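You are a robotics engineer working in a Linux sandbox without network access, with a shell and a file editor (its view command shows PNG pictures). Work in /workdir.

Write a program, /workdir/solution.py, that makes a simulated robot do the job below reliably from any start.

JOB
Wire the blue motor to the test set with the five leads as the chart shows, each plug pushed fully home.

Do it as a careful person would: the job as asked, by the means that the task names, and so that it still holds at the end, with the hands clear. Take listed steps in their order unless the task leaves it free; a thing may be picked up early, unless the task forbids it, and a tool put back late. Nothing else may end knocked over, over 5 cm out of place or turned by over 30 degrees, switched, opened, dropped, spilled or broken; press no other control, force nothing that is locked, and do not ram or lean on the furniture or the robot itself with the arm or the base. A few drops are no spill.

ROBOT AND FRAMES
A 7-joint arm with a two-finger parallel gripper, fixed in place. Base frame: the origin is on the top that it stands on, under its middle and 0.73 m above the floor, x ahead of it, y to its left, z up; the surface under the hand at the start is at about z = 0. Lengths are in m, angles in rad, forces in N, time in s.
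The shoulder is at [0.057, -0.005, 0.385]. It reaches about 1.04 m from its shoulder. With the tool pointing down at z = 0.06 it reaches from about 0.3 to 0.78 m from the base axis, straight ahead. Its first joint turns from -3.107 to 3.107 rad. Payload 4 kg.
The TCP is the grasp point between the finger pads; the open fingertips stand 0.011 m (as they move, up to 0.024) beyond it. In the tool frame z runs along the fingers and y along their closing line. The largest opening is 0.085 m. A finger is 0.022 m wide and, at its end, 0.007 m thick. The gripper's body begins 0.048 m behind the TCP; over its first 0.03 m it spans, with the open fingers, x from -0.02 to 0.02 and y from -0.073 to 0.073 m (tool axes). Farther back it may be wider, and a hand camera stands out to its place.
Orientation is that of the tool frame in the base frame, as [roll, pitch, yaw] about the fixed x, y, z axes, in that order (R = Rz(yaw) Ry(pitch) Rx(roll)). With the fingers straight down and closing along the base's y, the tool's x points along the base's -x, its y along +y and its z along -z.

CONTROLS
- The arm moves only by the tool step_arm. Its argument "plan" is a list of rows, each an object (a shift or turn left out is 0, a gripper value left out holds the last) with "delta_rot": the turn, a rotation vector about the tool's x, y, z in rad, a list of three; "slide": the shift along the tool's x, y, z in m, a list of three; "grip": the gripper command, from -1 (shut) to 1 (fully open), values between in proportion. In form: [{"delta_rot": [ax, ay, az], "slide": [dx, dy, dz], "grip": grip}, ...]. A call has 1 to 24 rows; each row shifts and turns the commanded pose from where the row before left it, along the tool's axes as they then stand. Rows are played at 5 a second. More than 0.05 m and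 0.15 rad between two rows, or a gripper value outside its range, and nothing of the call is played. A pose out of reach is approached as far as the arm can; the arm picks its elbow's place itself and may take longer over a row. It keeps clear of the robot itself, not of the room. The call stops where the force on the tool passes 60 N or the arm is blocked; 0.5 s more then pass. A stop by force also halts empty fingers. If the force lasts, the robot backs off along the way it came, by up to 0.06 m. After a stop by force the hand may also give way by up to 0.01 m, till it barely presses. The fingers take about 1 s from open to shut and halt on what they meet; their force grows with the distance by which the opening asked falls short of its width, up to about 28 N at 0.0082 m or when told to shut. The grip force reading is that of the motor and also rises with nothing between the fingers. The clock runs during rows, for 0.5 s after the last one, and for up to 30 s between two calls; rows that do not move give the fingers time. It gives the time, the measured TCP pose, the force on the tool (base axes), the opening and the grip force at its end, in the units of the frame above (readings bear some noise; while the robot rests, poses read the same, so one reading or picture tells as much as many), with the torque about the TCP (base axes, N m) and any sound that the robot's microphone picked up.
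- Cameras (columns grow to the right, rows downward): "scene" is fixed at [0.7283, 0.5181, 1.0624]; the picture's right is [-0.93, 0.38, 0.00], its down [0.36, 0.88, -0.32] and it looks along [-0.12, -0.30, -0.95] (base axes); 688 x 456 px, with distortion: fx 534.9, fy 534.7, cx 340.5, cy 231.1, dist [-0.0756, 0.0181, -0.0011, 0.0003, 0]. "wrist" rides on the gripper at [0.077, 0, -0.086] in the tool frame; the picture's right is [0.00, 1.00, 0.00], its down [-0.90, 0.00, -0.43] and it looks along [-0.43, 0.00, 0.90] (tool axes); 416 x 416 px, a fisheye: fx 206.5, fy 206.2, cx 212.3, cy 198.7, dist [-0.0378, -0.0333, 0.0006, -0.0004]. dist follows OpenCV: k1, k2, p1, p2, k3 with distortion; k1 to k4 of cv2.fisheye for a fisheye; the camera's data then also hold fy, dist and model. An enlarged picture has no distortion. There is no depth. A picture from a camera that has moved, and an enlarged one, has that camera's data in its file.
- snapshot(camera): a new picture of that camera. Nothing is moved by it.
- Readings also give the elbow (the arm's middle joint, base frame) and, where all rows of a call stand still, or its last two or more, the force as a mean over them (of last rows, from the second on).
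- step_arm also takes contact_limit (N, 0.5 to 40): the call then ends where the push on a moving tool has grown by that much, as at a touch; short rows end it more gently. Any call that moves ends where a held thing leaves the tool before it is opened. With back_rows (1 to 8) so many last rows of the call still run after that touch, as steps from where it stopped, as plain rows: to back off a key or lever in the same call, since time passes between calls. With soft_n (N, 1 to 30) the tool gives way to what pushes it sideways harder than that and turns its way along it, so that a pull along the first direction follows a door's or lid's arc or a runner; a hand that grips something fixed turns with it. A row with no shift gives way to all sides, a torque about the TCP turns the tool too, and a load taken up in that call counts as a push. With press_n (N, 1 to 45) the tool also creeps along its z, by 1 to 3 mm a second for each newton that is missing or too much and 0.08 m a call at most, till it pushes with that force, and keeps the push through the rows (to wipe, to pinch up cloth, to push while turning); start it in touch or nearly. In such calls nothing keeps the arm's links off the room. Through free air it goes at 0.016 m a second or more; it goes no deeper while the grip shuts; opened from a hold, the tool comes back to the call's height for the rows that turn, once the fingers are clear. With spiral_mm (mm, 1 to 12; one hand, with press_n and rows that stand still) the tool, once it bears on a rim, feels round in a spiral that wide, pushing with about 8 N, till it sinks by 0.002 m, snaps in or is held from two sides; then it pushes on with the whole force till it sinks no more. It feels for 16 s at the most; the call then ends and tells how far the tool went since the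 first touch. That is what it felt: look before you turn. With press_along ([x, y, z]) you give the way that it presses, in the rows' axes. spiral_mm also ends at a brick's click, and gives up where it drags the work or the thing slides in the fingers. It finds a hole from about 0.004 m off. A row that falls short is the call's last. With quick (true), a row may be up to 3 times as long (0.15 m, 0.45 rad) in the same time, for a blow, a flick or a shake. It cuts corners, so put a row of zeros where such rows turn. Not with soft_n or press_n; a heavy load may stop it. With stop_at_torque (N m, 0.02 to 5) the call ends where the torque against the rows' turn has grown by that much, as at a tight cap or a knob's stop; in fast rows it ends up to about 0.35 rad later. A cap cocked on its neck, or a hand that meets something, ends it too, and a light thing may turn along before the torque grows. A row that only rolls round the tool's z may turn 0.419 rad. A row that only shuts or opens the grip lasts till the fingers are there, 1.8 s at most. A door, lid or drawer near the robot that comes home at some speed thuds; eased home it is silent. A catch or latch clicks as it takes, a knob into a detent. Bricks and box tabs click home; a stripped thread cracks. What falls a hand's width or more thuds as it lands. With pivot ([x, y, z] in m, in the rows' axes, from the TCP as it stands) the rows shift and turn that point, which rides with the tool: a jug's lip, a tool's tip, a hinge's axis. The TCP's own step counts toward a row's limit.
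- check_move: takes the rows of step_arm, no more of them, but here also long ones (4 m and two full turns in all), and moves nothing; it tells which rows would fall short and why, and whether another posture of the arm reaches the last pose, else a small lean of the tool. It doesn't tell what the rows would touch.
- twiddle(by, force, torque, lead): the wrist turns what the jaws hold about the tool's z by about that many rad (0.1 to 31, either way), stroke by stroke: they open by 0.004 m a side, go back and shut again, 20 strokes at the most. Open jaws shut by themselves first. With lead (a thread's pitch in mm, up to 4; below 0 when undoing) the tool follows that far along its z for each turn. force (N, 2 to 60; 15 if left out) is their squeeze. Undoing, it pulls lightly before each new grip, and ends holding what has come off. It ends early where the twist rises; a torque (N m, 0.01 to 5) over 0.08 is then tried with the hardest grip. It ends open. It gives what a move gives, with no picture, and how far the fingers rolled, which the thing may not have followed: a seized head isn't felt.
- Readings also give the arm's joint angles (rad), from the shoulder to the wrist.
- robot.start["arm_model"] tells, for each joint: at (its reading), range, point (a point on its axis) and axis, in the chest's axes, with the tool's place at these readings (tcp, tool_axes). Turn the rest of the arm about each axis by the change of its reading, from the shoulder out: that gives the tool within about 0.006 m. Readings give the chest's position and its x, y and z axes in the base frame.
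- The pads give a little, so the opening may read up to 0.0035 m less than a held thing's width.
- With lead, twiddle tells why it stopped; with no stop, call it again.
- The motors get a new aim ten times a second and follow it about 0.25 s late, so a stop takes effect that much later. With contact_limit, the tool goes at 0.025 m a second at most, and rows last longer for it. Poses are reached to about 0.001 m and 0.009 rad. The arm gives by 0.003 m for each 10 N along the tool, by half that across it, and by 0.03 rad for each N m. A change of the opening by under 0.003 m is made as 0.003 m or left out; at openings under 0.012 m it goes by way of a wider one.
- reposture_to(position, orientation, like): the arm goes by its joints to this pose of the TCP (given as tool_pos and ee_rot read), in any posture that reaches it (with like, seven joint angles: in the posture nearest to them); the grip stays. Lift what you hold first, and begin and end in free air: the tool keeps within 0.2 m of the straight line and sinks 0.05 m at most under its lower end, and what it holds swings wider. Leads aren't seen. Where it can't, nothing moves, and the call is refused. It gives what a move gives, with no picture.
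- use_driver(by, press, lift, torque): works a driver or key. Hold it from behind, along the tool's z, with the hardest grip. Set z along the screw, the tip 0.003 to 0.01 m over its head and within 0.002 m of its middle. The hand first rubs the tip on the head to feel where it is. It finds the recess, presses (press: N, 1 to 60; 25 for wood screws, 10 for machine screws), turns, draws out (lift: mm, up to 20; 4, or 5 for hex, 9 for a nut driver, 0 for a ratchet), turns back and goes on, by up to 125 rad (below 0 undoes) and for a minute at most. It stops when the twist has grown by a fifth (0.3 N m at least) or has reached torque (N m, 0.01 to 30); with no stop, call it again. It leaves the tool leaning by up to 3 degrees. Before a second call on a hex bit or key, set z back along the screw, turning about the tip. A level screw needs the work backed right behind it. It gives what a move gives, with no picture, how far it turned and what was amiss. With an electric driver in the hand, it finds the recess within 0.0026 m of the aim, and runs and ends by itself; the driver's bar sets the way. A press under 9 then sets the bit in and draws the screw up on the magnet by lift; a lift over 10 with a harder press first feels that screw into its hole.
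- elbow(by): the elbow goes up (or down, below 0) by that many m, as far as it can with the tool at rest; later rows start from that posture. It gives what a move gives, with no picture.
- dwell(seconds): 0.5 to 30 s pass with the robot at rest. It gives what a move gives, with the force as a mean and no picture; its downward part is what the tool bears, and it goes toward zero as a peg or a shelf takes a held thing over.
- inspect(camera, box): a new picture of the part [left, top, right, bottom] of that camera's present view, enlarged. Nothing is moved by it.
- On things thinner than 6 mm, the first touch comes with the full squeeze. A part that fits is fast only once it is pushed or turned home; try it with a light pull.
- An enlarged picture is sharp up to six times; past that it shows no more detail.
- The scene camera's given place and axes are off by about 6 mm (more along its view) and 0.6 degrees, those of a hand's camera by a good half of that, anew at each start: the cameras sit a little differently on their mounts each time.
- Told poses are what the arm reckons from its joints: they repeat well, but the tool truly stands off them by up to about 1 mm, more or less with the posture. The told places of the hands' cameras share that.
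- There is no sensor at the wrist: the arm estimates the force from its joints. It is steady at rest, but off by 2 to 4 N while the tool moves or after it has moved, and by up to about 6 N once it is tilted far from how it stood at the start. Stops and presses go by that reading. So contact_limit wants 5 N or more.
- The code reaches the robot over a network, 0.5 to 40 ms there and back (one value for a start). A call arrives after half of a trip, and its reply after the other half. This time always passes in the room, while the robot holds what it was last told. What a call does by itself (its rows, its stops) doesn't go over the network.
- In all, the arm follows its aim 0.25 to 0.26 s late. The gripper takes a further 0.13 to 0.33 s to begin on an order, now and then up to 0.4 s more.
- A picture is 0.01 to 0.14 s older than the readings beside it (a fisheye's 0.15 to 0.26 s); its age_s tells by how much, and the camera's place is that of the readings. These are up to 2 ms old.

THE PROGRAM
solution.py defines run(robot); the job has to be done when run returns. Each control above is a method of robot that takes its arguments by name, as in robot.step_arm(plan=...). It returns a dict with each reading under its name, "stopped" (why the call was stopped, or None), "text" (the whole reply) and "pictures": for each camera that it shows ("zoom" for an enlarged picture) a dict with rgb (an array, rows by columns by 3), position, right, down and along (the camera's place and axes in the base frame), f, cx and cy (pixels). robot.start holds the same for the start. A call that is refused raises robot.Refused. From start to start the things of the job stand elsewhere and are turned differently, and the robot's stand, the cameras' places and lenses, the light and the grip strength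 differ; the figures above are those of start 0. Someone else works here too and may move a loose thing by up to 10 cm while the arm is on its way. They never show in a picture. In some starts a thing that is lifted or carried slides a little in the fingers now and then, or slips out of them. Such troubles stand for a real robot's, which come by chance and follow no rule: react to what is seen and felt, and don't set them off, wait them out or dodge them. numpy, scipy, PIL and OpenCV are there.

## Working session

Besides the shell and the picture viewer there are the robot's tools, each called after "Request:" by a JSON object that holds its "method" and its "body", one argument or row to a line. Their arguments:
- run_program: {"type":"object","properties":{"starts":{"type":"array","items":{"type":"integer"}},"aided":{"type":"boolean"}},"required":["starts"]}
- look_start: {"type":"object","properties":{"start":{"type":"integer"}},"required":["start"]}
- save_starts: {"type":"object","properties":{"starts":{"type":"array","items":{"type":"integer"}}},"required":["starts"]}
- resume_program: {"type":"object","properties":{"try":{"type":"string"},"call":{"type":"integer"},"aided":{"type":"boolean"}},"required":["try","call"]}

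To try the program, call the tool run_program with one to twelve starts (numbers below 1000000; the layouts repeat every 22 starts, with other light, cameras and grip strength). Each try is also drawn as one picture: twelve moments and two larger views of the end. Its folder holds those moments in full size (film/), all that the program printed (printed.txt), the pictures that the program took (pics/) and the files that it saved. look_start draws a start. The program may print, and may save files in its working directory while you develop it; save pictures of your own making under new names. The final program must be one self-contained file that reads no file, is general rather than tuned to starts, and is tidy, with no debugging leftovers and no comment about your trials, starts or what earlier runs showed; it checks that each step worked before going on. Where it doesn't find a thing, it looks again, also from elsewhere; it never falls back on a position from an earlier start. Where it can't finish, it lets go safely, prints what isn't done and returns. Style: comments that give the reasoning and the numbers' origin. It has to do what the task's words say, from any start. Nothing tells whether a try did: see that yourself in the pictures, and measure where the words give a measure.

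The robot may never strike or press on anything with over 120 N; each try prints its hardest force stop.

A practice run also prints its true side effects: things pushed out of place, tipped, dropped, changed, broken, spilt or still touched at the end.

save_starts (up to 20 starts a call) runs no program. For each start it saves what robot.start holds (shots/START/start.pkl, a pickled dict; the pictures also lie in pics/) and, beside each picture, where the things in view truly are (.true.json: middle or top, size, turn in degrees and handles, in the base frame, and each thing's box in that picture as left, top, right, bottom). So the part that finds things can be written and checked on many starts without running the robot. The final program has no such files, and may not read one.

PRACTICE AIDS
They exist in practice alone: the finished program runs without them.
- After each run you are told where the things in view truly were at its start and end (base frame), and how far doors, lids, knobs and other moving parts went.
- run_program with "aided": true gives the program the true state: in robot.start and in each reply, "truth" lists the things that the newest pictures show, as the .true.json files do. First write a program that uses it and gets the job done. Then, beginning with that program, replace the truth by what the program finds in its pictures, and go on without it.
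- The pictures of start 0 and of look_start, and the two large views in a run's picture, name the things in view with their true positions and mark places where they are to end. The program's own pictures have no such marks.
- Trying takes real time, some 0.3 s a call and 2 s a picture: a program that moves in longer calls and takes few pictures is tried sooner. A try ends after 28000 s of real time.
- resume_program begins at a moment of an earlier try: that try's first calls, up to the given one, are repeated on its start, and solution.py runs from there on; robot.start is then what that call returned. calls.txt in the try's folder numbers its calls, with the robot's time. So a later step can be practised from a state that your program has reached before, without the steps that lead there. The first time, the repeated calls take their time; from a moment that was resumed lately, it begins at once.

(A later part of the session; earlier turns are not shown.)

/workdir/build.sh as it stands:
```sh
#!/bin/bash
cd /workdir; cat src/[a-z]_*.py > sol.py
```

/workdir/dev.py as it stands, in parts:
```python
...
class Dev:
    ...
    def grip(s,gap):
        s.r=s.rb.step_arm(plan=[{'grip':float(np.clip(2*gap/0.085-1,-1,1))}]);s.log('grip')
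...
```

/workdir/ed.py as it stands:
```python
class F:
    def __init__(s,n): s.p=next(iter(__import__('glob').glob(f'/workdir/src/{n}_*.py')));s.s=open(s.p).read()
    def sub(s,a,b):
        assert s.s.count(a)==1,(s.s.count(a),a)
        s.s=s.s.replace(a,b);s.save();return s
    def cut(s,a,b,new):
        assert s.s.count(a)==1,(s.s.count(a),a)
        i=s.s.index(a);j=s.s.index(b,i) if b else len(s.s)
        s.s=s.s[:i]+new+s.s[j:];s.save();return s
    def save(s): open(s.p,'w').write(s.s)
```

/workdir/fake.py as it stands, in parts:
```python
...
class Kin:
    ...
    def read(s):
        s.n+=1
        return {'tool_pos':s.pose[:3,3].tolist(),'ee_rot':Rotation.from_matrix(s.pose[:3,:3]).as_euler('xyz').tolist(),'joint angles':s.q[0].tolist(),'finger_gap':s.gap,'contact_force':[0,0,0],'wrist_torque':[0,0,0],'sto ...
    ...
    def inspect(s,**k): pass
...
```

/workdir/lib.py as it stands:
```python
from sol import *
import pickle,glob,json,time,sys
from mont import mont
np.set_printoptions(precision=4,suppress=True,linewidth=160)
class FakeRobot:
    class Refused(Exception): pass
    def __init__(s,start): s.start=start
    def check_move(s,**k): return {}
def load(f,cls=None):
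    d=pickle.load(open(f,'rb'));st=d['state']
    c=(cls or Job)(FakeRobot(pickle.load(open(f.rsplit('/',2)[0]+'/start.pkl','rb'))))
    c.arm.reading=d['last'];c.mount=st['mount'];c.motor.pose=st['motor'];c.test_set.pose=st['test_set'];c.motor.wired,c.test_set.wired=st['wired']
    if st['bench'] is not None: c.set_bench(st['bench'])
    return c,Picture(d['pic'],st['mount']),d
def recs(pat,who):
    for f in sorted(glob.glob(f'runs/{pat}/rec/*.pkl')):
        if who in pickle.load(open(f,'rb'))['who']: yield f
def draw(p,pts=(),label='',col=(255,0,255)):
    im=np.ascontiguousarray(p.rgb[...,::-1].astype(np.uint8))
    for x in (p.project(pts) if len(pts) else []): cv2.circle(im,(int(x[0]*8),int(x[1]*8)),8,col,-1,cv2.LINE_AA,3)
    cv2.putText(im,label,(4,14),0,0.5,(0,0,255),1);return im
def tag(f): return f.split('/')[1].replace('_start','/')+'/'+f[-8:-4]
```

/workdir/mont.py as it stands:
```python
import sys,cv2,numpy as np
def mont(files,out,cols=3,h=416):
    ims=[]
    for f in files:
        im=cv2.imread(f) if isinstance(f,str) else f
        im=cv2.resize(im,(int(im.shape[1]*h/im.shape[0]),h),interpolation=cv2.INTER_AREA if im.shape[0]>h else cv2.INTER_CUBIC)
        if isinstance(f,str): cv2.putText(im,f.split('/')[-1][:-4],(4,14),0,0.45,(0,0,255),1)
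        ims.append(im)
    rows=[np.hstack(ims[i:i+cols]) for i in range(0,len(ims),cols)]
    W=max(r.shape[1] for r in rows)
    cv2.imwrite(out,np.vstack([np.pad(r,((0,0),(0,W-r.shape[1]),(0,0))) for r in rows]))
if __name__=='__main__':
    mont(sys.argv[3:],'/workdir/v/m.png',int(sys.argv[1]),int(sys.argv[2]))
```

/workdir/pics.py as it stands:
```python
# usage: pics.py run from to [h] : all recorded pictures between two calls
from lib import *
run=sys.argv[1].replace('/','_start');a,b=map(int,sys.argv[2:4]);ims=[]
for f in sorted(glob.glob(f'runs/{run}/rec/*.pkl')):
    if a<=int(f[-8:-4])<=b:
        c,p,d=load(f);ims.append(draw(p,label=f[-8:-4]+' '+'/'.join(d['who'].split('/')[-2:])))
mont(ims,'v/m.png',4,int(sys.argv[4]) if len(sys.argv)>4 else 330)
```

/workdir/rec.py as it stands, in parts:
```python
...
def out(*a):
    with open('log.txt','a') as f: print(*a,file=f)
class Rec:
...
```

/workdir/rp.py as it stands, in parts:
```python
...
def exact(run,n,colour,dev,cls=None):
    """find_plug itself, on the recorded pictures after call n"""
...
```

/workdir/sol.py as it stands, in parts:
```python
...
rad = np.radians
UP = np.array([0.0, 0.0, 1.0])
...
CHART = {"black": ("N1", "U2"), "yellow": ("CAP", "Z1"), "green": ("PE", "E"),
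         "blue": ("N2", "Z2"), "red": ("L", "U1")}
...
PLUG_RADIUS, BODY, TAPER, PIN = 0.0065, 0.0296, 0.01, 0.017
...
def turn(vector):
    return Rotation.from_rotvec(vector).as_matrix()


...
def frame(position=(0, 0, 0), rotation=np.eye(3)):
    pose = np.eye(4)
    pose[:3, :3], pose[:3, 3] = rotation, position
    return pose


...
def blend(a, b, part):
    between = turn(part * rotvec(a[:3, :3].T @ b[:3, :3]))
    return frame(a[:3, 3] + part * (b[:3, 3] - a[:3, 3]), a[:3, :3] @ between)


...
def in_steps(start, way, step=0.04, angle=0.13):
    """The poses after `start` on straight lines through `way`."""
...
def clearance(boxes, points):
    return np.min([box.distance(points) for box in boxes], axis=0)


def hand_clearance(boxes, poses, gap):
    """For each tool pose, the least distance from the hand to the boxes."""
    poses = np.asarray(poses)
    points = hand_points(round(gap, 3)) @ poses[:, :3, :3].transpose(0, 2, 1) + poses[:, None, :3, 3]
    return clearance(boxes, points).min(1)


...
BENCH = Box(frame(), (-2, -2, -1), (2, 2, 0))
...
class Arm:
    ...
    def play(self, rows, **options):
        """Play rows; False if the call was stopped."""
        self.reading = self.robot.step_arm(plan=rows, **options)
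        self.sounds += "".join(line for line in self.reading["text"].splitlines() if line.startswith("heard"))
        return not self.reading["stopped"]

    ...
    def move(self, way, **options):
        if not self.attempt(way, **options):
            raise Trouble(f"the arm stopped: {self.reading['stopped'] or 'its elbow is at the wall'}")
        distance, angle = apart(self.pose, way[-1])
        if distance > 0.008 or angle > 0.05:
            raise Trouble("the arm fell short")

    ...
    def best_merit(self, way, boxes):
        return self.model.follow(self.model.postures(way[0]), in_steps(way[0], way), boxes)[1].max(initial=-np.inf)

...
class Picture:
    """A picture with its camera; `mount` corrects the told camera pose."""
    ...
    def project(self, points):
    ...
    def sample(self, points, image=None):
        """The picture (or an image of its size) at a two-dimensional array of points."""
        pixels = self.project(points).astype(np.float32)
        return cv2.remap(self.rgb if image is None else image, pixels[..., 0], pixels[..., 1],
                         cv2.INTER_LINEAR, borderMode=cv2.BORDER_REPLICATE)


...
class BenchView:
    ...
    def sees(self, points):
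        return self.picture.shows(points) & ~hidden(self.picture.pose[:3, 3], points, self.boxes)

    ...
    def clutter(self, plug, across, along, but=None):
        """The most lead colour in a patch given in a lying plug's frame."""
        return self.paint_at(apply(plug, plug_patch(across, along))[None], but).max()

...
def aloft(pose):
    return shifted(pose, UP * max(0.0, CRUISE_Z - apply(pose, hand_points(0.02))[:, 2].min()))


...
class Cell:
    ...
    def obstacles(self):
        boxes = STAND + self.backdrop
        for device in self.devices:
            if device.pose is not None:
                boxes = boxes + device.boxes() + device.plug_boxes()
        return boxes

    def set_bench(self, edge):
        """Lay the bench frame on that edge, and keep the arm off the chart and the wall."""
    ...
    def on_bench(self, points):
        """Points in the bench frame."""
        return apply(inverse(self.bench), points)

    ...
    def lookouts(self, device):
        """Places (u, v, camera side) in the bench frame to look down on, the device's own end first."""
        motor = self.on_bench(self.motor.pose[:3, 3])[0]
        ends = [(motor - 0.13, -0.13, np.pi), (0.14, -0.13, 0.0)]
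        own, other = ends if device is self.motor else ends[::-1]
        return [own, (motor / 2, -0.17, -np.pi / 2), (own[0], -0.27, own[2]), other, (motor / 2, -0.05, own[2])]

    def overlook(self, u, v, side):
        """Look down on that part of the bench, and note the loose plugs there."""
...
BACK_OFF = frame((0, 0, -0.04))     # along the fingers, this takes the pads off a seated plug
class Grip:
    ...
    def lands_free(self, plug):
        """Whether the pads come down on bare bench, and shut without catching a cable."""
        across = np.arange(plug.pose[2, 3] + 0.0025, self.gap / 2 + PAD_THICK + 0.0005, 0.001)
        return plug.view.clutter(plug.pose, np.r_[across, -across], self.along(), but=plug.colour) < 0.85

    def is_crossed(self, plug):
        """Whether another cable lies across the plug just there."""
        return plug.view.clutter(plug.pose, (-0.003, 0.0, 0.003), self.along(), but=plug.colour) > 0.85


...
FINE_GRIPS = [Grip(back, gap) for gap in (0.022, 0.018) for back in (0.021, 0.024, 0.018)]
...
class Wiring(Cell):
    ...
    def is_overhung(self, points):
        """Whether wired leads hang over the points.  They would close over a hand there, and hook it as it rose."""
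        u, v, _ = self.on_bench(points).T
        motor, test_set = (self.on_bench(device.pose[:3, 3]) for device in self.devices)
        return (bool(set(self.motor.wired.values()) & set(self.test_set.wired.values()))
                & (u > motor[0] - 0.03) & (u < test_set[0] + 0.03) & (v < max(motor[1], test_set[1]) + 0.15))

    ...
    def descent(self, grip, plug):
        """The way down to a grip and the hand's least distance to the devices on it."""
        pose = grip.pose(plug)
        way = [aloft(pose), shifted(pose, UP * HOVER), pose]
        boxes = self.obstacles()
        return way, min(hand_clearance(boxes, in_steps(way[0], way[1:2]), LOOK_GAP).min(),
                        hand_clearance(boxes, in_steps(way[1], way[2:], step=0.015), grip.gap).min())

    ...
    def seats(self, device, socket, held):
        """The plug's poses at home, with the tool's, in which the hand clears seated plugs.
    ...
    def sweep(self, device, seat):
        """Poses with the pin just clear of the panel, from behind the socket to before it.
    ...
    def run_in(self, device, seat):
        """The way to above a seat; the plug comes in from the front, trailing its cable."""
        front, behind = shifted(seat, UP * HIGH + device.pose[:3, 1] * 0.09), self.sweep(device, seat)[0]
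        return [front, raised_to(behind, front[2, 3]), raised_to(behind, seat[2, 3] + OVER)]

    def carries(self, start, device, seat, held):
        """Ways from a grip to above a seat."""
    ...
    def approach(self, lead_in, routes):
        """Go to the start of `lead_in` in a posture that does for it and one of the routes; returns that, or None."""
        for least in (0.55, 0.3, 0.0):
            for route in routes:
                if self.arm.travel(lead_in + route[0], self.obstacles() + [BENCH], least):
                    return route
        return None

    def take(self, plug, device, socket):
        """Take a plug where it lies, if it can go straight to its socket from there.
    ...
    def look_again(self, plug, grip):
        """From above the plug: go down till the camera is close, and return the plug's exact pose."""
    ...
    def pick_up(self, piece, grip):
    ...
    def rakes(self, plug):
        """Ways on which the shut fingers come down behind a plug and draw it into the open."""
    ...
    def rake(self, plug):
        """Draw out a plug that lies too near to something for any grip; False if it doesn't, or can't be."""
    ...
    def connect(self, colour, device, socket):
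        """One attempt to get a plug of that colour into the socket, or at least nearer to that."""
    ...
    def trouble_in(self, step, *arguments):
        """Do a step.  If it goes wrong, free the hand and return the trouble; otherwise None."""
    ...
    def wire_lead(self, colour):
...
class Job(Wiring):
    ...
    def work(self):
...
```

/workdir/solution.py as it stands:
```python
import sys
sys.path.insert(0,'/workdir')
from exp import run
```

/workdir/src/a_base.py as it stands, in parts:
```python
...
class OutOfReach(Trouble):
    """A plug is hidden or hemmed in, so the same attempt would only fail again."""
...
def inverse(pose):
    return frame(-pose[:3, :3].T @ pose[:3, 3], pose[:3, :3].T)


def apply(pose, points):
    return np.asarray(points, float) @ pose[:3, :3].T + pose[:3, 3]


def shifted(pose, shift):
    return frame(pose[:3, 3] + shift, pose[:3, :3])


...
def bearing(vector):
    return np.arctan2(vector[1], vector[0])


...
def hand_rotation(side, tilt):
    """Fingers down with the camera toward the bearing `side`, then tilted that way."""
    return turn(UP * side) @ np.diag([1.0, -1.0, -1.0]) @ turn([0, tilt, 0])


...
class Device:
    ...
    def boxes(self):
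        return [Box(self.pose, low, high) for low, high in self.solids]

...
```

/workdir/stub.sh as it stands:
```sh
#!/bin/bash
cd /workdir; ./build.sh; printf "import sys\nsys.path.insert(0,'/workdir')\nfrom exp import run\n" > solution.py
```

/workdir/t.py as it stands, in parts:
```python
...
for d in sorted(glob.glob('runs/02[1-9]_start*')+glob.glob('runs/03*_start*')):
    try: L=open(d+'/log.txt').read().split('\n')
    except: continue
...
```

```bash
cd /workdir && cat > coll.py <<'E'
# collateral motion of other leads' loose plugs, from the truth
from lib import *
import re
for d in sorted(sum((glob.glob(f'runs/{p}_start*') for p in sys.argv[1:]),[])):
    try: L=open(d+'/log.txt').read().split('\n')
    except: continue
    att=[];n=0
    for l in L:
        if re.match(r'\d',l): n=int(l.split()[0])
        m=re.match(r'DBG ===== (\w+) (motor|test set|-?\d)',l)
        if m: att.append((n,m.group(1),m.group(2)))
    last={};ev=[];bench=None
    for f in sorted(glob.glob(d+'/rec/*.pkl')):
        x=pickle.load(open(f,'rb'));k=int(f[-8:-4]);bench=x['state'].get('bench')
        if bench is None or not x['truth']: continue
        cur=[a for a in att if a[0]<k];started={a[1] for a in cur}
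        for col in CHART:
            P=[apply(inverse(bench),t['centre']) for t in x['truth'] if t['name']==col+' plug']
            if col in started: continue
            for p in P:
                old=last.setdefault(col,[])
                j=min(range(len(old)),key=lambda j:np.linalg.norm(old[j][0]-p),default=None)
                if j is None or (len(old)<2 and np.linalg.norm(old[j][0]-p)>.4): old.append([p,k]);continue
                if np.linalg.norm(old[j][0]-p)>.05 and cur:
                    ev.append(f'{col}{np.round(old[j][0]*100).astype(int).tolist()}>{np.round(p*100).astype(int).tolist()}@{old[j][1]}-{k}')
                old[j]=[p,k]
    if ev: print(d[5:],int(d.split('start')[1])%22,' '.join(ev[:5]).replace(', ',','))
E
python coll.py 021 022 029 030 | cut -c1-260
```

```text
021_start30 8 red[-39,-11,1]>[-34,-21,3]@558-564 red[-34,-19,1]>[-40,-18,1]@681-697 red[-40,-18,1]>[-15,-21,4]@702-708
021_start38 16 green[10,-3,1]>[8,-8,1]@454-466
022_start30 8 red[-39,-10,1]>[-32,-23,3]@730-736 red[-32,-23,3]>[-39,-29,1]@737-756
029_start59 15 red[25,-12,1]>[7,-21,3]@172-178
029_start76 10 red[27,-16,1]>[10,16,-72]@671-705 red[10,16,-72]>[39,-8,-72]@705-705 red[39,-8,-72]>[10,16,-72]@705-716 red[10,16,-72]>[39,-8,-72]@716-716 red[39,-8,-72]>[10,16,-72]@716-727
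030_start27 5 green[8,-4,1]>[3,-8,1]@251-265 red[16,-13,1]>[10,-13,1]@458-465
030_start30 8 red[-39,-10,1]>[-33,-23,3]@421-427 red[-34,-22,2]>[-40,-29,1]@461-475
030_start76 10 blue[-40,-15,1]>[-21,3,-2]@512-537 blue[18,-9,1]>[-4,-25,8]@547-561 blue[-21,3,-2]>[-10,-7,1]@547-561 blue[-10,-4,1]>[-28,18,-72]@603-641 blue[-28,18,-72]>[-9,7,-72]@641-641
030_start94 6 green[-56,-8,1]>[-45,-13,1]@256-262 red[20,-14,1]>[11,-13,1]@256-262
030_start97 9 red[22,-13,1]>[-1,-18,4]@459-465 red[-1,-18,4]>[-6,-11,1]@466-483
```

```bash
cd /workdir && grep -E "DBG rough" runs/030_start76/log.txt | cut -c1-200; awk '/^[0-9]/{n=$1} n>=513 && n<=530' runs/030_start76/log.txt | sed -E 's/ q \[[^]]*\]//; s/ t [0-9.]*//' | cut -c1-130 | grep -vE "settle|enter"; python pics.py 030/76 471 537 300
```

```text
DBG rough [0.023, 0.018, 0.611, 0.0, 0.0, 0.0] [[0.07, -0.14], [0.07, -0.14], [0.09, -0.17]]
DBG rough [0.0, 0.013, 0.611, 0.0, 0.0, 0.0] [[0.1, -0.08], [0.05, -0.09], [0.11, -0.06]]
DBG rough [0.0, 0.013, 0.611, 0.0, 0.0, 0.0] [[0.12, -0.05], [-0.08, -0.07], [0.11, -0.09]]
514 step p [0.5781, 0.395, 0.2753] F [-0.7, -0.6, -2.0] gap 0.0121 ake_aside/travel/move/attempt/play 
515 step p [0.5775, 0.3899, 0.2776] F [-1.3, -1.7, -1.7] gap 0.0121 ake_aside/travel/move/attempt/play 
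DBG rough [0.0, 0.013, 0.611, 0.0, 0.0, 0.0] [[0.12, -0.05], [-0.08, -0.07], [0.11, -0.09]]
516 step p [0.5763, 0.39, 0.2767] F [-1.3, -1.2, -0.7] gap 0.0121 ct/take_aside/pick_up/open_to/play 
517 step p [0.5765, 0.39, 0.0919] F [-1.1, -0.6, -0.4] gap 0.0121 ke_aside/pick_up/move/attempt/play 
518 step p [0.5766, 0.3898, 0.0556] F [-2.1, -0.3, -1.0] gap 0.0121 ke_aside/pick_up/move/attempt/play 
522 step p [0.5762, 0.3902, 0.0263] F [-0.9, -1.1, 0.8] gap 0.0121 aside/pick_up/shut_on/attempt/play ['stopped in row 6: the forc
523 step p [0.5761, 0.3902, 0.0262] F [-0.6, -1.0, -0.1] gap 0.0032 aside/pick_up/shut_on/open_to/play 
524 step p [0.6463, 0.3838, 0.1941] F [-1.4, -1.2, -1.1] gap 0.0032 take_aside/carry/move/attempt/play 
525 step p [0.7776, 0.374, 0.2522] F [-2.5, -1.9, -1.1] gap 0.0032 take_aside/carry/move/attempt/play 
526 step p [0.6444, 0.3749, 0.1225] F [-0.9, -0.2, -0.6] gap 0.0032 take_aside/carry/move/attempt/play 
527 step p [0.5611, 0.3742, 0.0406] F [-1.4, -1.2, -0.4] gap 0.0032 take_aside/carry/move/attempt/play 
528 step p [0.5609, 0.3752, 0.0266] F [-0.8, -1.0, -0.9] gap 0.0032 nect/take_aside/lower/attempt/play 
529 step p [0.5609, 0.3752, 0.0268] F [-1.0, -1.2, -1.1] gap 0.0124 ect/take_aside/let_go/open_to/play 
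530 step p [0.5609, 0.3758, 0.0562] F [-0.3, -1.4, 0.0] gap 0.0124 ect/take_aside/let_go/attempt/play 
DBG ===== green test set
```

View /workdir/v/m.png

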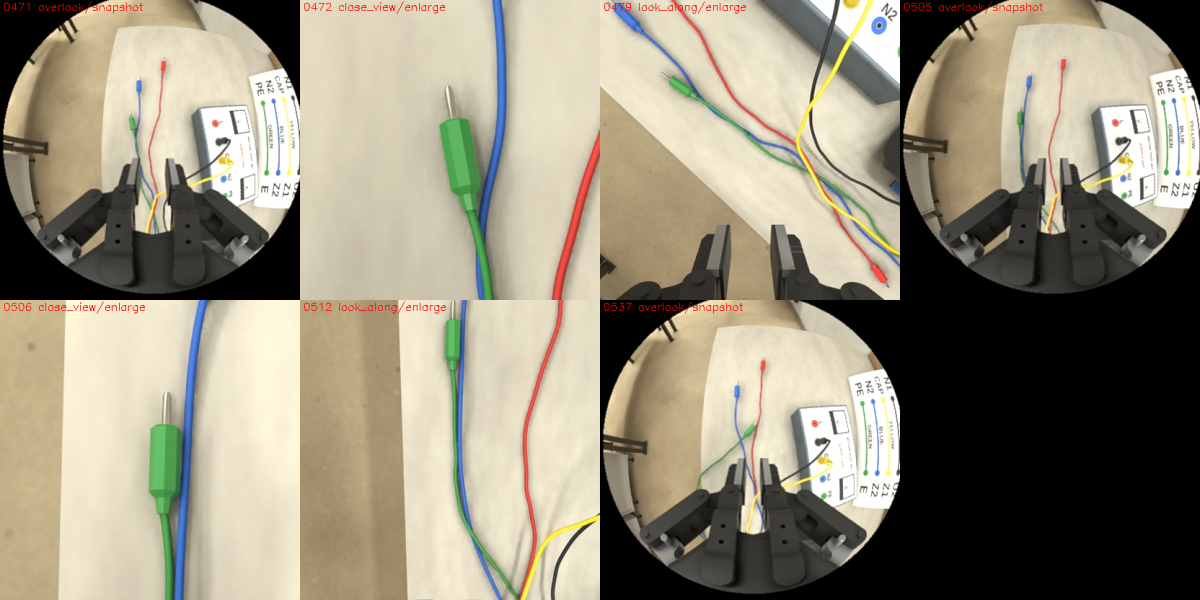

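```bash
cd /workdir && cat > rough.py <<'E'
import glob,re,collections,sys
import numpy as np
R=collections.defaultdict(list)
for d in sorted(sum((glob.glob(f'runs/{p}_start*') for p in sys.argv[1:]),[])):
    try: L=[l for l in open(d+'/log.txt').read().replace('np.float64','').split('\n') if l.startswith('DBG')]
    except: continue
    for i,l in enumerate(L):
        m=re.match(r'DBG rough (\[.*?\]) (\[\[.*\]\])',l)
        if not m: continue
        g=eval(m.group(1));P=np.array(eval(m.group(2)))
        nxt=[]
        for x in L[i+1:]:
            if '=====' in x: break
            nxt.append(x)
        t=' '.join(nxt)
        res='ok' if 'TROUBLE' not in t else ('regrip' if 'slip' in t.split('TROUBLE')[0] else re.sub('.*TROUBLE (the arm stopped: stopped in row \d+: )?','',t)[4:22])
        key=('cable %.2f'%(round(np.linalg.norm(P[0]-P[1])/.05)*.05) if g[1]==.013 else 'askew' if g[1]>.03 else 'floor' if g[5] else 'body',round(np.degrees(g[2])))
        R[key].append(res)
for k in sorted(R): print(k,dict(collections.Counter(R[k])))
E
python rough.py '01[4-9]' '02*' '03*' 2>/dev/null
```

```text
('askew', 0) {'ok': 4, 'arm was blocked; t': 2}
('askew', 12) {'held thing left th': 1, 'ok': 1}
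('askew', 20) {"fingers didn't get": 3, 'black lead is caug': 1}
('body', 0) {'ok': 67, 'regrip': 7, 'blue plug is not w': 1, 'fingers landed on ': 3, 'arm fell short': 1, "fingers didn't get": 1}
('body', 20) {'ok': 51, 'fingers landed on ': 9, 'regrip': 21}
('body', 35) {'ok': 23, 'black plug is not ': 5, 'fingers landed on ': 2, 'regrip': 4}
('body', 48) {'black plug is not ': 1, 'ok': 3, 'held thing left th': 1, 'arm fell short': 1}
('cable 0.05', 0) {'ok': 5}
('cable 0.05', 20) {'ok': 6}
('cable 0.05', 35) {'ok': 4, "fingers didn't get": 1}
('cable 0.10', 0) {'ok': 5}
('cable 0.10', 20) {'ok': 6}
('cable 0.10', 35) {'ok': 4}
('cable 0.15', 20) {'ok': 1}
('cable 0.15', 35) {'ok': 3}
('cable 0.20', 20) {'arm was blocked; t': 1}
('cable 0.20', 35) {'ok': 1}
('cable 0.25', 0) {'arm was blocked; t': 1}
('cable 0.25', 35) {'fingers landed on ': 1}
('floor', 0) {'ok': 44, 'regrip': 5, 'fingers landed on ': 3}
('floor', 10) {'fingers landed on ': 2, 'ok': 3}
('floor', 20) {'ok': 23, 'green plug has mov': 1, 'held thing left th': 2}
('floor', 40) {'held thing left th': 2, 'ok': 12}
```

```bash
cd /workdir && cat > t.py <<'E'
from ed import F
e=F('e')
e.cut('    def carries(self, start, device, seat, held):','    def approach(self','''    def carries(self, lift, device, seat, held):
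        """Ways that begin with the poses of the lift and end above a seat."""
        front, *rest = self.run_in(device, seat)
        for swing, rise in ((0.5, 0.6), (0.2, 0.85), (0.0, 0.85), (0.2, 1.2)):
            middle = frame(blend(lift[-1], front, 0.6)[:3, 3], blend(lift[-1], front, swing)[:3, :3])
            middle[2, 3] = lift[-1][2, 3] + rise * (front[2, 3] - lift[-1][2, 3])
            way = [*lift, middle, front, *rest]
            poses = in_steps(way[0], way[1:], step=0.02)
            tips = np.array([apply(pose @ held, (0, 0, PIN)) for pose in poses])
            if min(hand_clearance(self.obstacles(), poses, 0.013).min(), clearance(self.obstacles(), tips).min()) > 0.003:
                yield way

    def routes(self, grip, plug, device, socket, rearing=0.0):
        """Whole ways from a grip to the socket, each with the hand's lean there and the carry.

        The plug may first rear up by an angle.  A cable that lies across its own then slides
        off, instead of being scooped up by the arch that forms behind an upright plug.
        """
        start = grip.pose(plug)
        held = inverse(start) @ plug
        lift = [plug @ frame((up, 0, -back), turn([0, part * rearing, 0])) @ inverse(held)
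                for up, back, part in (((0.015, 0, 0), (0.05, 0.005, 0.8), (0.15, 0.05, 1)) if rearing else [(0.03, 0, 0)])]
        for lean, seat in self.seats(device, socket, held):
            for carry in itertools.islice(self.carries(lift, device, seat, held), 2):
                yield [start] + carry + [self.sweep(device, seat)[0], seat, seat @ BACK_OFF], lean, carry

    def best_routes(self, grip, plug, device, socket):
        """Lists of routes for a plug at that pose, the most careful list first."""
        colour, pose = plug
        is_overlaid = self.overview.clutter(pose, np.linspace(-0.012, 0.012, 13), np.arange(-0.13, -BODY, 0.002), but=colour) > 0.5
        for rearing in rad([45, 30, 0] if is_overlaid else [0]):
            yield list(self.routes(grip, pose, device, socket, rearing))

''')
e.cut('        grip = next(filter(suits, FINE_GRIPS), None)','        if not route:','''        grip = next(filter(suits, FINE_GRIPS), None)
        route = grip and next(filter(None, (self.approach(self.descent(grip, plug.pose)[0], routes)
                                            for routes in self.best_routes(grip, (plug.colour, plug.pose), device, socket))), None)
''')
e.sub('''        return "snap" in arm.sounds

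''','''        if "snap" not in arm.sounds:
            return False
        # At a stop the hand gives way, and can draw the plug back by 0.002 m.  So the last push
        # has no stop, and is eased off before the fingers open.
        for force in (20, 4):
            arm.play([{}] * 3, press_n=force, press_along=(start[:3, :3].T @ -UP).tolist())
            self.debug("pressed", round((arm.pose[2, 3] - start[2, 3]) * 1000, 1), round(arm.force[2]), arm.sounds.count("snap"))
        return True

''')
e.sub('''for roll in rolls if tilt <= 20 or not floor]''','''for roll in rolls if tilt <= 35 or not floor]''')
e.sub('''(1 + 4 * grip.tilt if grip.floor else''','''(1 + 2.5 * grip.tilt if grip.floor else''')
e.sub('''+ 5 * back * (1 + 2 * grip.tilt)''','''+ (5 * back + (back / 0.13) ** 2) * (1 + grip.tilt)''')
E
python t.py && cat > exp.py <<'E'
from sol import *
from rec import *
import glob,json
np.set_printoptions(precision=4,suppress=True,linewidth=200)
def shot(c,centre,half=.25):
    p=Picture(c.robot.start['pictures']['scene'],np.eye(4))
    px=p.project(centre+np.array([(x,y,z) for x in(-half,half) for y in(-.14,.14) for z in(0,.1)]))
    lo=np.maximum(px.min(0),0);hi=np.minimum(px.max(0),(687,455))
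    c.robot.inspect(camera='scene',box=np.r_[lo,hi].astype(int).tolist())
class W(Job):
    def debug(s,tag,*a):
        a=list(a)
        if len(a)>1 and getattr(a[-1],'shape',0)==(4,4):
            if tag=='over': d=(inverse(a[-2])@a[-1])[:3,3]
            else: d=a[-1][:3,3]-a[-2][:3,3]
            a[-2:]=[np.round(d*1000,1)]
        if a and isinstance(a[0],dict): a[0]=[round(float(v),3) for v in a[0].values()]
        out('DBG',tag,*a)
        if tag=='=====' and s.robot.n>s.cut: raise Cut()
    cut=1100
class Cut(Exception): pass
def resumed(rb,run,n,cls=W):
    rb.start=pickle.load(open(f'/workdir/runs/{run}/start.pkl','rb'));now=rb.last;rb.n=n
    pickle.dump(rb.start,open('start.pkl','wb'))
    f=[f for f in sorted(glob.glob(f'/workdir/runs/{run}/rec/*.pkl')) if int(f[-8:-4])>n][0];st=pickle.load(open(f,'rb'))['state']
    c=cls(rb);c.arm.reading=now;c.mount=st['mount'];c.motor.pose=st['motor'];c.test_set.pose=st['test_set'];c.motor.wired,c.test_set.wired=st['wired'];c.set_bench(st['bench']);rb.job=c
    return c
def run(robot):
    rb=Rec(robot);c=None
    try:
        if robot.start['time_s']>0:
            import res;res.go(rb)
        else:
            c=W(rb);rb.job=c;n=int(os.getcwd().split('start')[-1])
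            if n%22==13:
                import trap;trap.go(c,n)
            else: c.work()
    except Cut: pass
    finally:
        c=rb.job;out('DBG ===== END',len(c.motor.wired)+len(c.test_set.wired),'t',rb.last['time_s'],'real',round(time.time()-rb.t0))
E
cat > res.py <<'E'
from exp import *
class V(W):
    def carry(s,way):
        s.trail+=way
        for p in way:
            s.arm.move([p],step=.025,angle=.1);shot(s,s.arm.pose[:3,3]*(1,1,0),.16)
def go(rb):
    c=resumed(rb,'030_start76',530,V)
    c.trouble_in(c.connect,'green',c.test_set,'PE');c.rise();c.overlook(*c.lookouts(c.test_set)[1])
E
./stub.sh; cat > t3.py <<'E'
from fake import *
c,plug=exact('030_start76',530,'green',1);B=c.obstacles()+[BENCH];g=FINE_GRIPS[0];down=c.descent(g,plug.pose)[0]
for R in c.best_routes(g,(plug.colour,plug.pose),c.test_set,'PE'): print([round(c.arm.best_merit(down+r[0],B),2) for r in R][:8])
r=next(c.routes(g,plug.pose,c.test_set,'PE',rad(45)));held=inverse(g.pose(plug.pose))@plug.pose
for p in r[2]: print((p@held)[:3,3],(p@held)[:3,2],p[:3,2])
E
python t3.py; head -3 runs/030_start76/calls.txt; sed -n 528,533p runs/030_start76/calls.txt | cut -c1-120
```

```text
[np.float64(-inf), np.float64(-inf), np.float64(-inf), np.float64(-inf), np.float64(-inf), np.float64(-inf), np.float64(-inf), np.float64(-inf)]
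[np.float64(-inf), np.float64(-inf), np.float64(-inf), np.float64(-inf), np.float64(-inf), np.float64(-inf), np.float64(-inf), np.float64(-inf)]
[np.float64(0.5), np.float64(0.5), np.float64(0.5), np.float64(0.5), np.float64(0.5), np.float64(0.5), np.float64(0.5), np.float64(0.5)]
[0.7431 0.3302 0.0215] [ 0.743  -0.6693 -0.    ] [ 0.5521 -0.4974 -0.6691]
[0.7394 0.3335 0.0565] [ 0.6011 -0.5415  0.5878] [ 0.7389 -0.6657 -0.1045]
[0.706  0.3637 0.1565] [ 0.5254 -0.4733  0.7071] [ 0.7419 -0.6684  0.0523]
[0.6292 0.2896 0.1582] [ 0.5106 -0.7802 -0.3613] [ 0.3885 -0.2939 -0.8734]
[0.5661 0.2692 0.1795] [ 0.0026 -0.0251 -0.9997] [-0.0913  0.6437 -0.7598]
[0.5821 0.1553 0.1795] [ 0.0026 -0.0251 -0.9997] [-0.0913  0.6437 -0.7598]
[0.5821 0.1553 0.1468] [ 0.0026 -0.0251 -0.9997] [-0.0913  0.6437 -0.7598]
1 7.6 s reposture_to
2 10.7 s reposture_to
3 13.8 s reposture_to
528 697.2 s step_arm
529 698.6 s step_arm
530 699.8 s step_arm
531 702.0 s step_arm
532 702.7 s step_arm
533 703.0 s check_move
```

```bash
cd /workdir && cat > t.py <<'E'
from ed import F
e=F('e')
e.sub("((0.015, 0, 0), (0.05, 0.005, 0.8), (0.15, 0.05, 1))","((0.015, 0, 0), (0.08, 0.01, 0.6), (0.16, 0.06, 1))")
e.sub("rad([45, 30, 0] if","rad([35, 20, 0] if")
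E
python t.py; ./stub.sh; python t3.py | sed 's/np.float64//g' | head -3
```

```text
[(-inf), (-inf), (-inf), (-inf), (-inf), (-inf), (-inf), (-inf)]
[(0.5), (0.5), (0.5), (0.5), (0.5), (0.5), (0.5), (0.5)]
[(0.5), (0.5), (0.5), (0.5), (0.5), (0.5), (0.5), (0.5)]
```

Request:
{"method": "resume_program", "body": {
  "try": "030_start76",
  "call": 530,
  "aided": true
}}

```text
start 76: the program ran to its end; ended at 781 s after 60 calls; force stops 0; side effects: te blue lead a on the floor; te blue lead b on the floor; picture: runs/031_start76/film.png
truly, at the start (base frame, m): red test lead middle [0.62, 0.329, 0.004]; red plug middle [0.927, 0.304, 0.006], turned 81.0 degrees; red plug middle [0.315, 0.371, 0.006], turned 69.0 degrees; black test lead middle [0.481, 0.227, 0.002]; black plug middle [0.786, 0.277, 0.006], turned 70.0 degrees; black plug middle [0.175, 0.176, 0.006], turned 80.0 degrees; yellow test lead middle [0.491, 0.432, 0.002]; yellow plug middle [0.801, 0.436, 0.006], turned 63.0 degrees; yellow plug middle [0.182, 0.428, 0.006], turned 58.0 degrees; blue test lead middle [0.552, 0.35, 0.002]; blue plug middle [0.858, 0.371, 0.006], turned -87.0 degrees; blue plug middle [0.244, 0.338, 0.006], turned 66.0 degrees; green test lead middle [0.451, 0.333, 0.004]; green plug middle [0.754, 0.386, 0.007], turned -169.0 degrees; green plug middle [0.146, 0.29, 0.006], turned 96.0 degrees; blue motor middle [0.376, 0.194, 0.069], turned -175.0 degrees
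truly, at the end (base frame, m): red test lead middle [0.62, 0.335, 0.003]; red plug middle [0.928, 0.304, 0.006], turned 40.0 degrees; red plug middle [0.314, 0.381, 0.006], turned -109.0 degrees; black test lead middle [0.523, 0.27, 0.106]; black plug middle [0.697, 0.196, 0.081], turned 97.0 degrees; black plug middle [0.363, 0.217, 0.149], turned -84.0 degrees; yellow test lead middle [0.518, 0.293, 0.112]; yellow plug middle [0.658, 0.191, 0.081], turned 98.0 degrees; yellow plug middle [0.401, 0.221, 0.149], turned -85.0 degrees; blue test lead middle [0.522, 0.594, -0.726]; blue plug middle [0.424, 0.521, -0.724], turned -73.0 degrees; blue plug middle [0.678, 0.56, -0.723], turned 95.0 degrees; green test lead middle [0.553, 0.341, 0.059]; green plug middle [0.579, 0.18, 0.081], turned 99.0 degrees; green plug middle [0.392, 0.291, 0.006], turned 148.0 degrees; blue motor middle [0.384, 0.2, 0.069], turned -175.0 degrees
```

```bash
cd /workdir; grep DBG runs/031_start76/log.txt | cut -c1-100; python pics.py 031/76 536 600 300
```

```text
DBG rings ['PE', 'N2', 'L'] [-0.1  0.1 -0.1]
DBG over 0.0 6.3 [0.5 0.2 0.2]
DBG hop 5.2
DBG push True -18.0
DBG pressed -18.4 20 1
DBG pressed -18.2 4 1
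DBG ===== END 5 t 781.2 real 109
```

View /workdir/v/m.png

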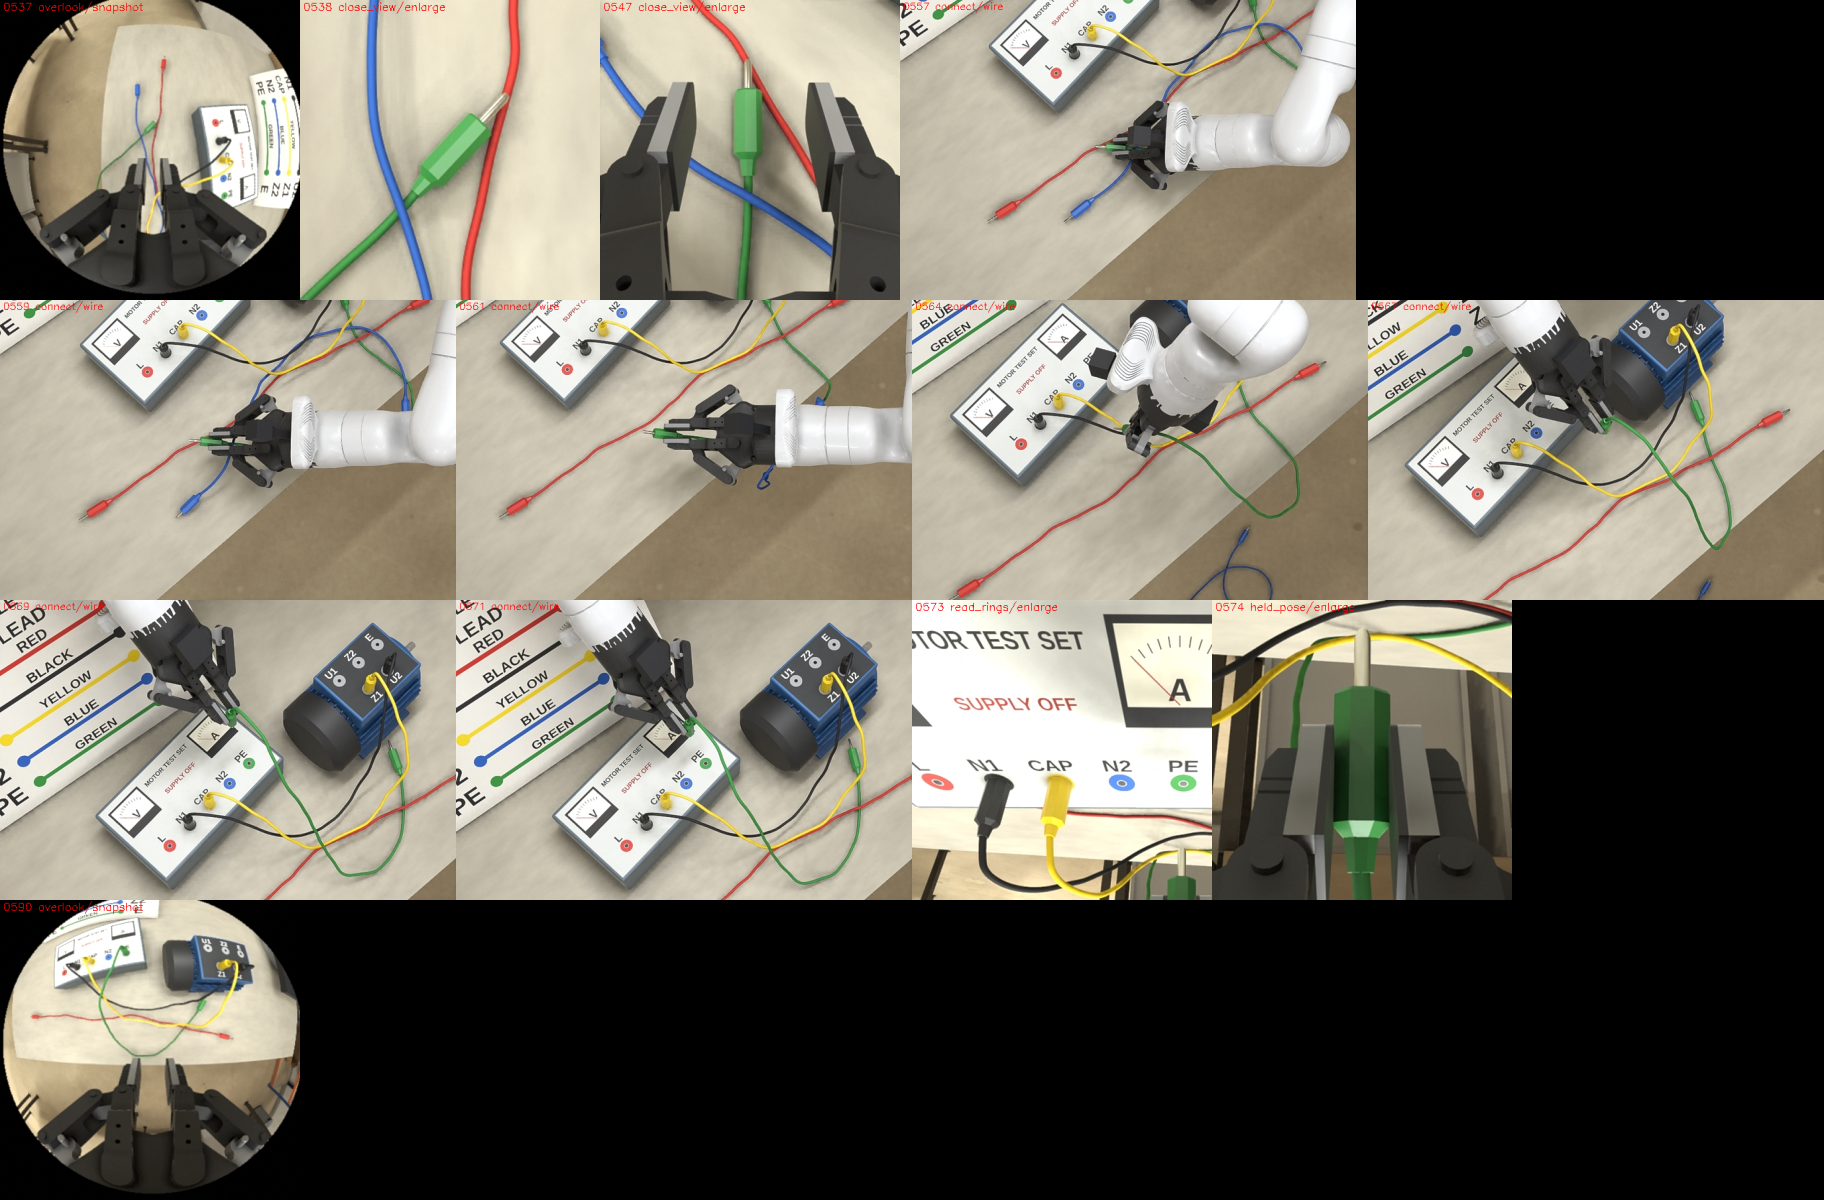

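```bash
cd /workdir && cat > t.py <<'E'
from ed import F
e=F('e')
e.cut('    def best_routes(self','    def approach(self','''    def rearings(self, plug):
        """The angles by which a plug may rear up, the best first; not where a cable would slide off the bench."""
        behind = np.arange(-0.15, -BODY, 0.002)
        is_overlaid = self.overview.clutter(plug.pose, np.linspace(-0.012, 0.012, 13), behind, but=plug.colour) > 0.5
        is_inland = self.on_bench(apply(plug.pose, behind[:, None] * UP))[:, 1].max() < -0.07
        return rad([25, 15, 0] if is_overlaid and is_inland else [0])

''')
e.cut('        grip = next(filter(suits, FINE_GRIPS), None)','    def look_again','''        grip = next(filter(suits, FINE_GRIPS), None)
        for rearing in self.rearings(plug) if grip else ():
            route = self.approach(self.descent(grip, plug.pose)[0], list(self.routes(grip, plug.pose, device, socket, rearing)))
            if route:
                self.debug("rear", np.degrees(rearing).round()) if rearing else None
                return self.pick_up(self.look_again(plug, grip), grip), *route[1:]
        self.debug("noroute" if grip else "nogrip", [(int(g.lands_free(plug)), int(g.is_crossed(plug)), round(1000 * self.neighbours_clear(g, plug.pose)), round(1000 * self.descent(g, plug.pose)[1])) for g in FINE_GRIPS[3:4]])
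        return None

''')
e.cut('    def rakes(self, plug):','    def rake(self','''    def rakes(self, plug):
        """Ways on which the shut fingers come down behind a plug and draw it into the open."""
        def openness(points):
            # Inside a radius of 0.33 m the arm has to fold too tightly for most grips.
            return clearance(self.obstacles(), points) + 0.5 * np.minimum(np.linalg.norm(points, axis=-1), 0.33)

        body = apply(plug.pose, (0, 0, -0.02)) * (1, 1, 0)
        towards = bearing(self.bench[:3, 1]) + rad(np.arange(0, 360, 20))
        outs = np.c_[np.cos(towards), np.sin(towards), np.zeros(len(towards))]
        corners = np.array([(x, y, TIP_Z) for x in (-PAD_HALF, PAD_HALF) for y in (-PAD_THICK, PAD_THICK)])
        # The hand shows its narrow side to what is in the way, whether it draws away from that or along it.
        for stroke, sides in ((0.035, (180, 0)), (0.065, (90, -90))):
            gain = openness(body + stroke * outs) - openness(body)
            # A lean takes the hand off the obstacle, and a slant adds reach.
            for slant, i, lean, side, behind in itertools.product(
                    rad([0, 25, -25, 40, -40]), np.argsort(-gain)[:5], rad([0, 15, 30]), rad(sides), (0.01, 0.013, 0.017, 0.022)):
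                rotation = turn(outs[i] * slant) @ turn(np.cross(UP, outs[i]) * lean) @ hand_rotation(towards[i] + side, 0)
                tips = corners @ rotation.T
                lead = tips @ (0.1 * outs[i] - UP)
                corner = tips[lead > lead.max() - 0.001].mean(0)        # the lowest of the leading edge
                start = frame(body - behind * outs[i] - corner, rotation)
                way = [aloft(start), shifted(start, UP * 0.02), start, shifted(start, outs[i] * (behind + stroke))]
                if (gain[i] > 0.015 and hand_clearance(plug.boxes(), in_steps(way[1], way[2:3], step=0.004), 0.0).min() > 0.0015
                        and hand_clearance(self.obstacles(), in_steps(way[0], way, step=0.015), 0.0).min() > 0.003):
                    yield way

''')
e.sub('''    def neighbours_clear(self''','''    def is_fenced_in(self, plug):
        """Whether a wired lead is seen to pass before the plug, or within 0.025 m of it."""
        strip = self.bench @ frame(self.on_bench(plug.middle))
        points = apply(strip, list(itertools.product(np.arange(-0.025, 0.026, 0.002), np.arange(-0.025, 0.1, 0.002), [0])))
        return any(self.overview.picture.sample(points[None], self.overview.solid[colour])[0][self.overview.sees(points)].max(initial=0) > 0.5
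                   for colour in set(self.motor.wired.values()) & set(self.test_set.wired.values()))

    def neighbours_clear(self''')
e.sub('''                    + 1.5 * (grip in ASKEW_GRIPS) + (1 + 2 * tight if tight else 0))''','''                    + 1.5 * (grip in ASKEW_GRIPS) + (1 + 2 * tight if tight else 0)
                    + 3 * grip.tilt * self.is_overhung(plug.middle))''')
e.sub('''        if self.is_overhung(plug.middle):
            raise OutOfReach(f"the {colour} plug lies under the wired leads")
        taken = self.take(plug, device, socket)
''','''        is_overhung = self.is_overhung(plug.middle)
        if is_overhung and self.is_fenced_in(plug) and not is_last_resort:
            raise OutOfReach(f"the {colour} plug lies under the wired leads")
        taken = not is_overhung and self.take(plug, device, socket)
''')
e.sub('def connect(self, colour, device, socket):','def connect(self, colour, device, socket, is_last_resort=False):')
e.cut('    def wire_lead(self, colour):','    def debug','''    def wire_lead(self, colour):
        # The test set comes first, as its lower panel takes up too little cable to drag the other plug.
        ends, failures, dead_ends = list(zip((self.test_set, self.motor), CHART[colour])), 0, 0
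        for _ in range(18):
            open_ends = [(device, socket) for device, socket in ends if socket not in device.wired]
            if not open_ends or dead_ends >= 5:
                return
            self.debug("=====", colour, open_ends[0][0].name)
            trouble = self.trouble_in(self.connect, colour, *open_ends[0], dead_ends >= 2)
            failures = 0 if open_ends[0][1] in open_ends[0][0].wired else failures + 1
            if isinstance(trouble, OutOfReach) or failures >= 7:
                failures, dead_ends = 0, dead_ends + 1
                if len(open_ends) == 1 and dead_ends < 5:
                    self.debug("afresh")
                    self.trouble_in(self.lay_afresh, colour, *next(end for end in ends if end not in open_ends))
                # Either way the other end has the next turn.
                ends = open_ends[::-1] if len(open_ends) == 2 else ends

''')
E
python t.py; ./stub.sh; cat > t3.py <<'E'
from fake import *
np.set_printoptions(precision=3)
c,plug=exact('030_start30',586,'red',0);B=c.obstacles()+[BENCH];m=c.arm.model
t=time.time();R=list(c.rakes(plug));print(len(R),time.time()-t)
for w in R[:12]: print(round(c.arm.best_merit(w,B),2),w[2][:3,2],w[2][:3,0],(w[3]-w[2])[:3,3])
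for run,n,col,dev in (('030_start30',636,'red',1),('030_start30',752,'red',1),('030_start30',796,'red',0),('030_start76',581,'green',0),('029_start76',570,'green',1)):
    c,plug=exact(run,n,col,dev);print(run,n,c.on_bench(plug.middle),c.is_overhung(plug.middle),c.is_fenced_in(plug))
E
python t3.py
```

```text
0 27.507845640182495
030_start30 636 [-0.226 -0.203  0.006] True True
030_start30 752 [-0.277 -0.154  0.006] True False
030_start30 796 [-0.226 -0.149  0.006] True False
030_start76 581 [-0.258 -0.173  0.006] True True
029_start76 570 [ 0.029 -0.103  0.006] True False
```

```bash
cd /workdir && cat > t3.py <<'E'
from fake import *
np.set_printoptions(precision=3)
c,plug=exact('030_start30',586,'red',0);B=c.obstacles()+[BENCH];m=c.arm.model
def openness(points): return clearance(c.obstacles(), points) + 0.5 * np.minimum(np.linalg.norm(points, axis=-1), 0.33)
body = apply(plug.pose, (0, 0, -0.02)) * (1, 1, 0)
print(apply(inverse(c.motor.pose),body))
towards = bearing(c.bench[:3, 1]) + rad(np.arange(0, 360, 20))
outs = np.c_[np.cos(towards), np.sin(towards), np.zeros(len(towards))]
corners = np.array([(x, y, TIP_Z) for x in (-PAD_HALF, PAD_HALF) for y in (-PAD_THICK, PAD_THICK)])
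for s in (.035,.065): print((openness(body+s*outs)-openness(body)))
for i in (0,1,17):
  for slant in (0,12,-12):
    for lean in (0,15,30):
      r=[]
      for side in (90,-90,0,180):
        rotation = turn(outs[i] * rad(slant)) @ turn(np.cross(UP, outs[i]) * rad(lean)) @ hand_rotation(towards[i] + rad(side), 0)
        tips = corners @ rotation.T;lead = tips @ (0.1 * outs[i] - UP);corner = tips[lead > lead.max() - 0.001].mean(0)
        start = frame(body - .017 * outs[i] - corner, rotation)
        way = [aloft(start), shifted(start, UP * 0.02), start, shifted(start, outs[i] * (.017 + .065))]
        a,b=hand_clearance(plug.boxes(), in_steps(way[1], way[2:3], step=0.004), 0.0).min(),hand_clearance(c.obstacles(), in_steps(way[0], way, step=0.015), 0.0).min()
        r.append((int(a*1000),int(b*1000),float(round(c.arm.best_merit(way,B),2)) if b>0 else None))
      if max(x[1] for x in r)>-2: print(i,slant,lean,r)
E
python t3.py
```

```text
[-0.115  0.044 -0.138]
[ 0.021  0.023  0.024  0.023  0.02   0.018  0.014  0.009  0.003 -0.003 -0.009 -0.014 -0.018 -0.014 -0.008  0.004  0.013  0.018]
[ 0.048  0.048  0.046  0.023  0.006  0.001  0.008  0.012  0.007 -0.004 -0.015 -0.017 -0.008 -0.006 -0.006  0.003  0.025  0.046]
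0 0 30 [(-4, 2, 0.81), (-4, 2, 0.8), (0, -19, None), (0, -19, None)]
0 -12 30 [(0, 2, 0.55), (0, 2, 0.55), (1, -14, None), (1, -14, None)]
1 0 30 [(0, -10, None), (0, 2, 0.48), (4, -12, None), (4, -12, None)]
1 -12 30 [(0, -19, None), (0, 2, -inf), (2, -14, None), (2, -14, None)]
17 -12 0 [(0, -1, None), (0, -11, None), (0, -20, None), (0, -20, None)]
17 -12 30 [(-2, 0, None), (-2, -15, None), (-2, -18, None), (-2, -18, None)]
```

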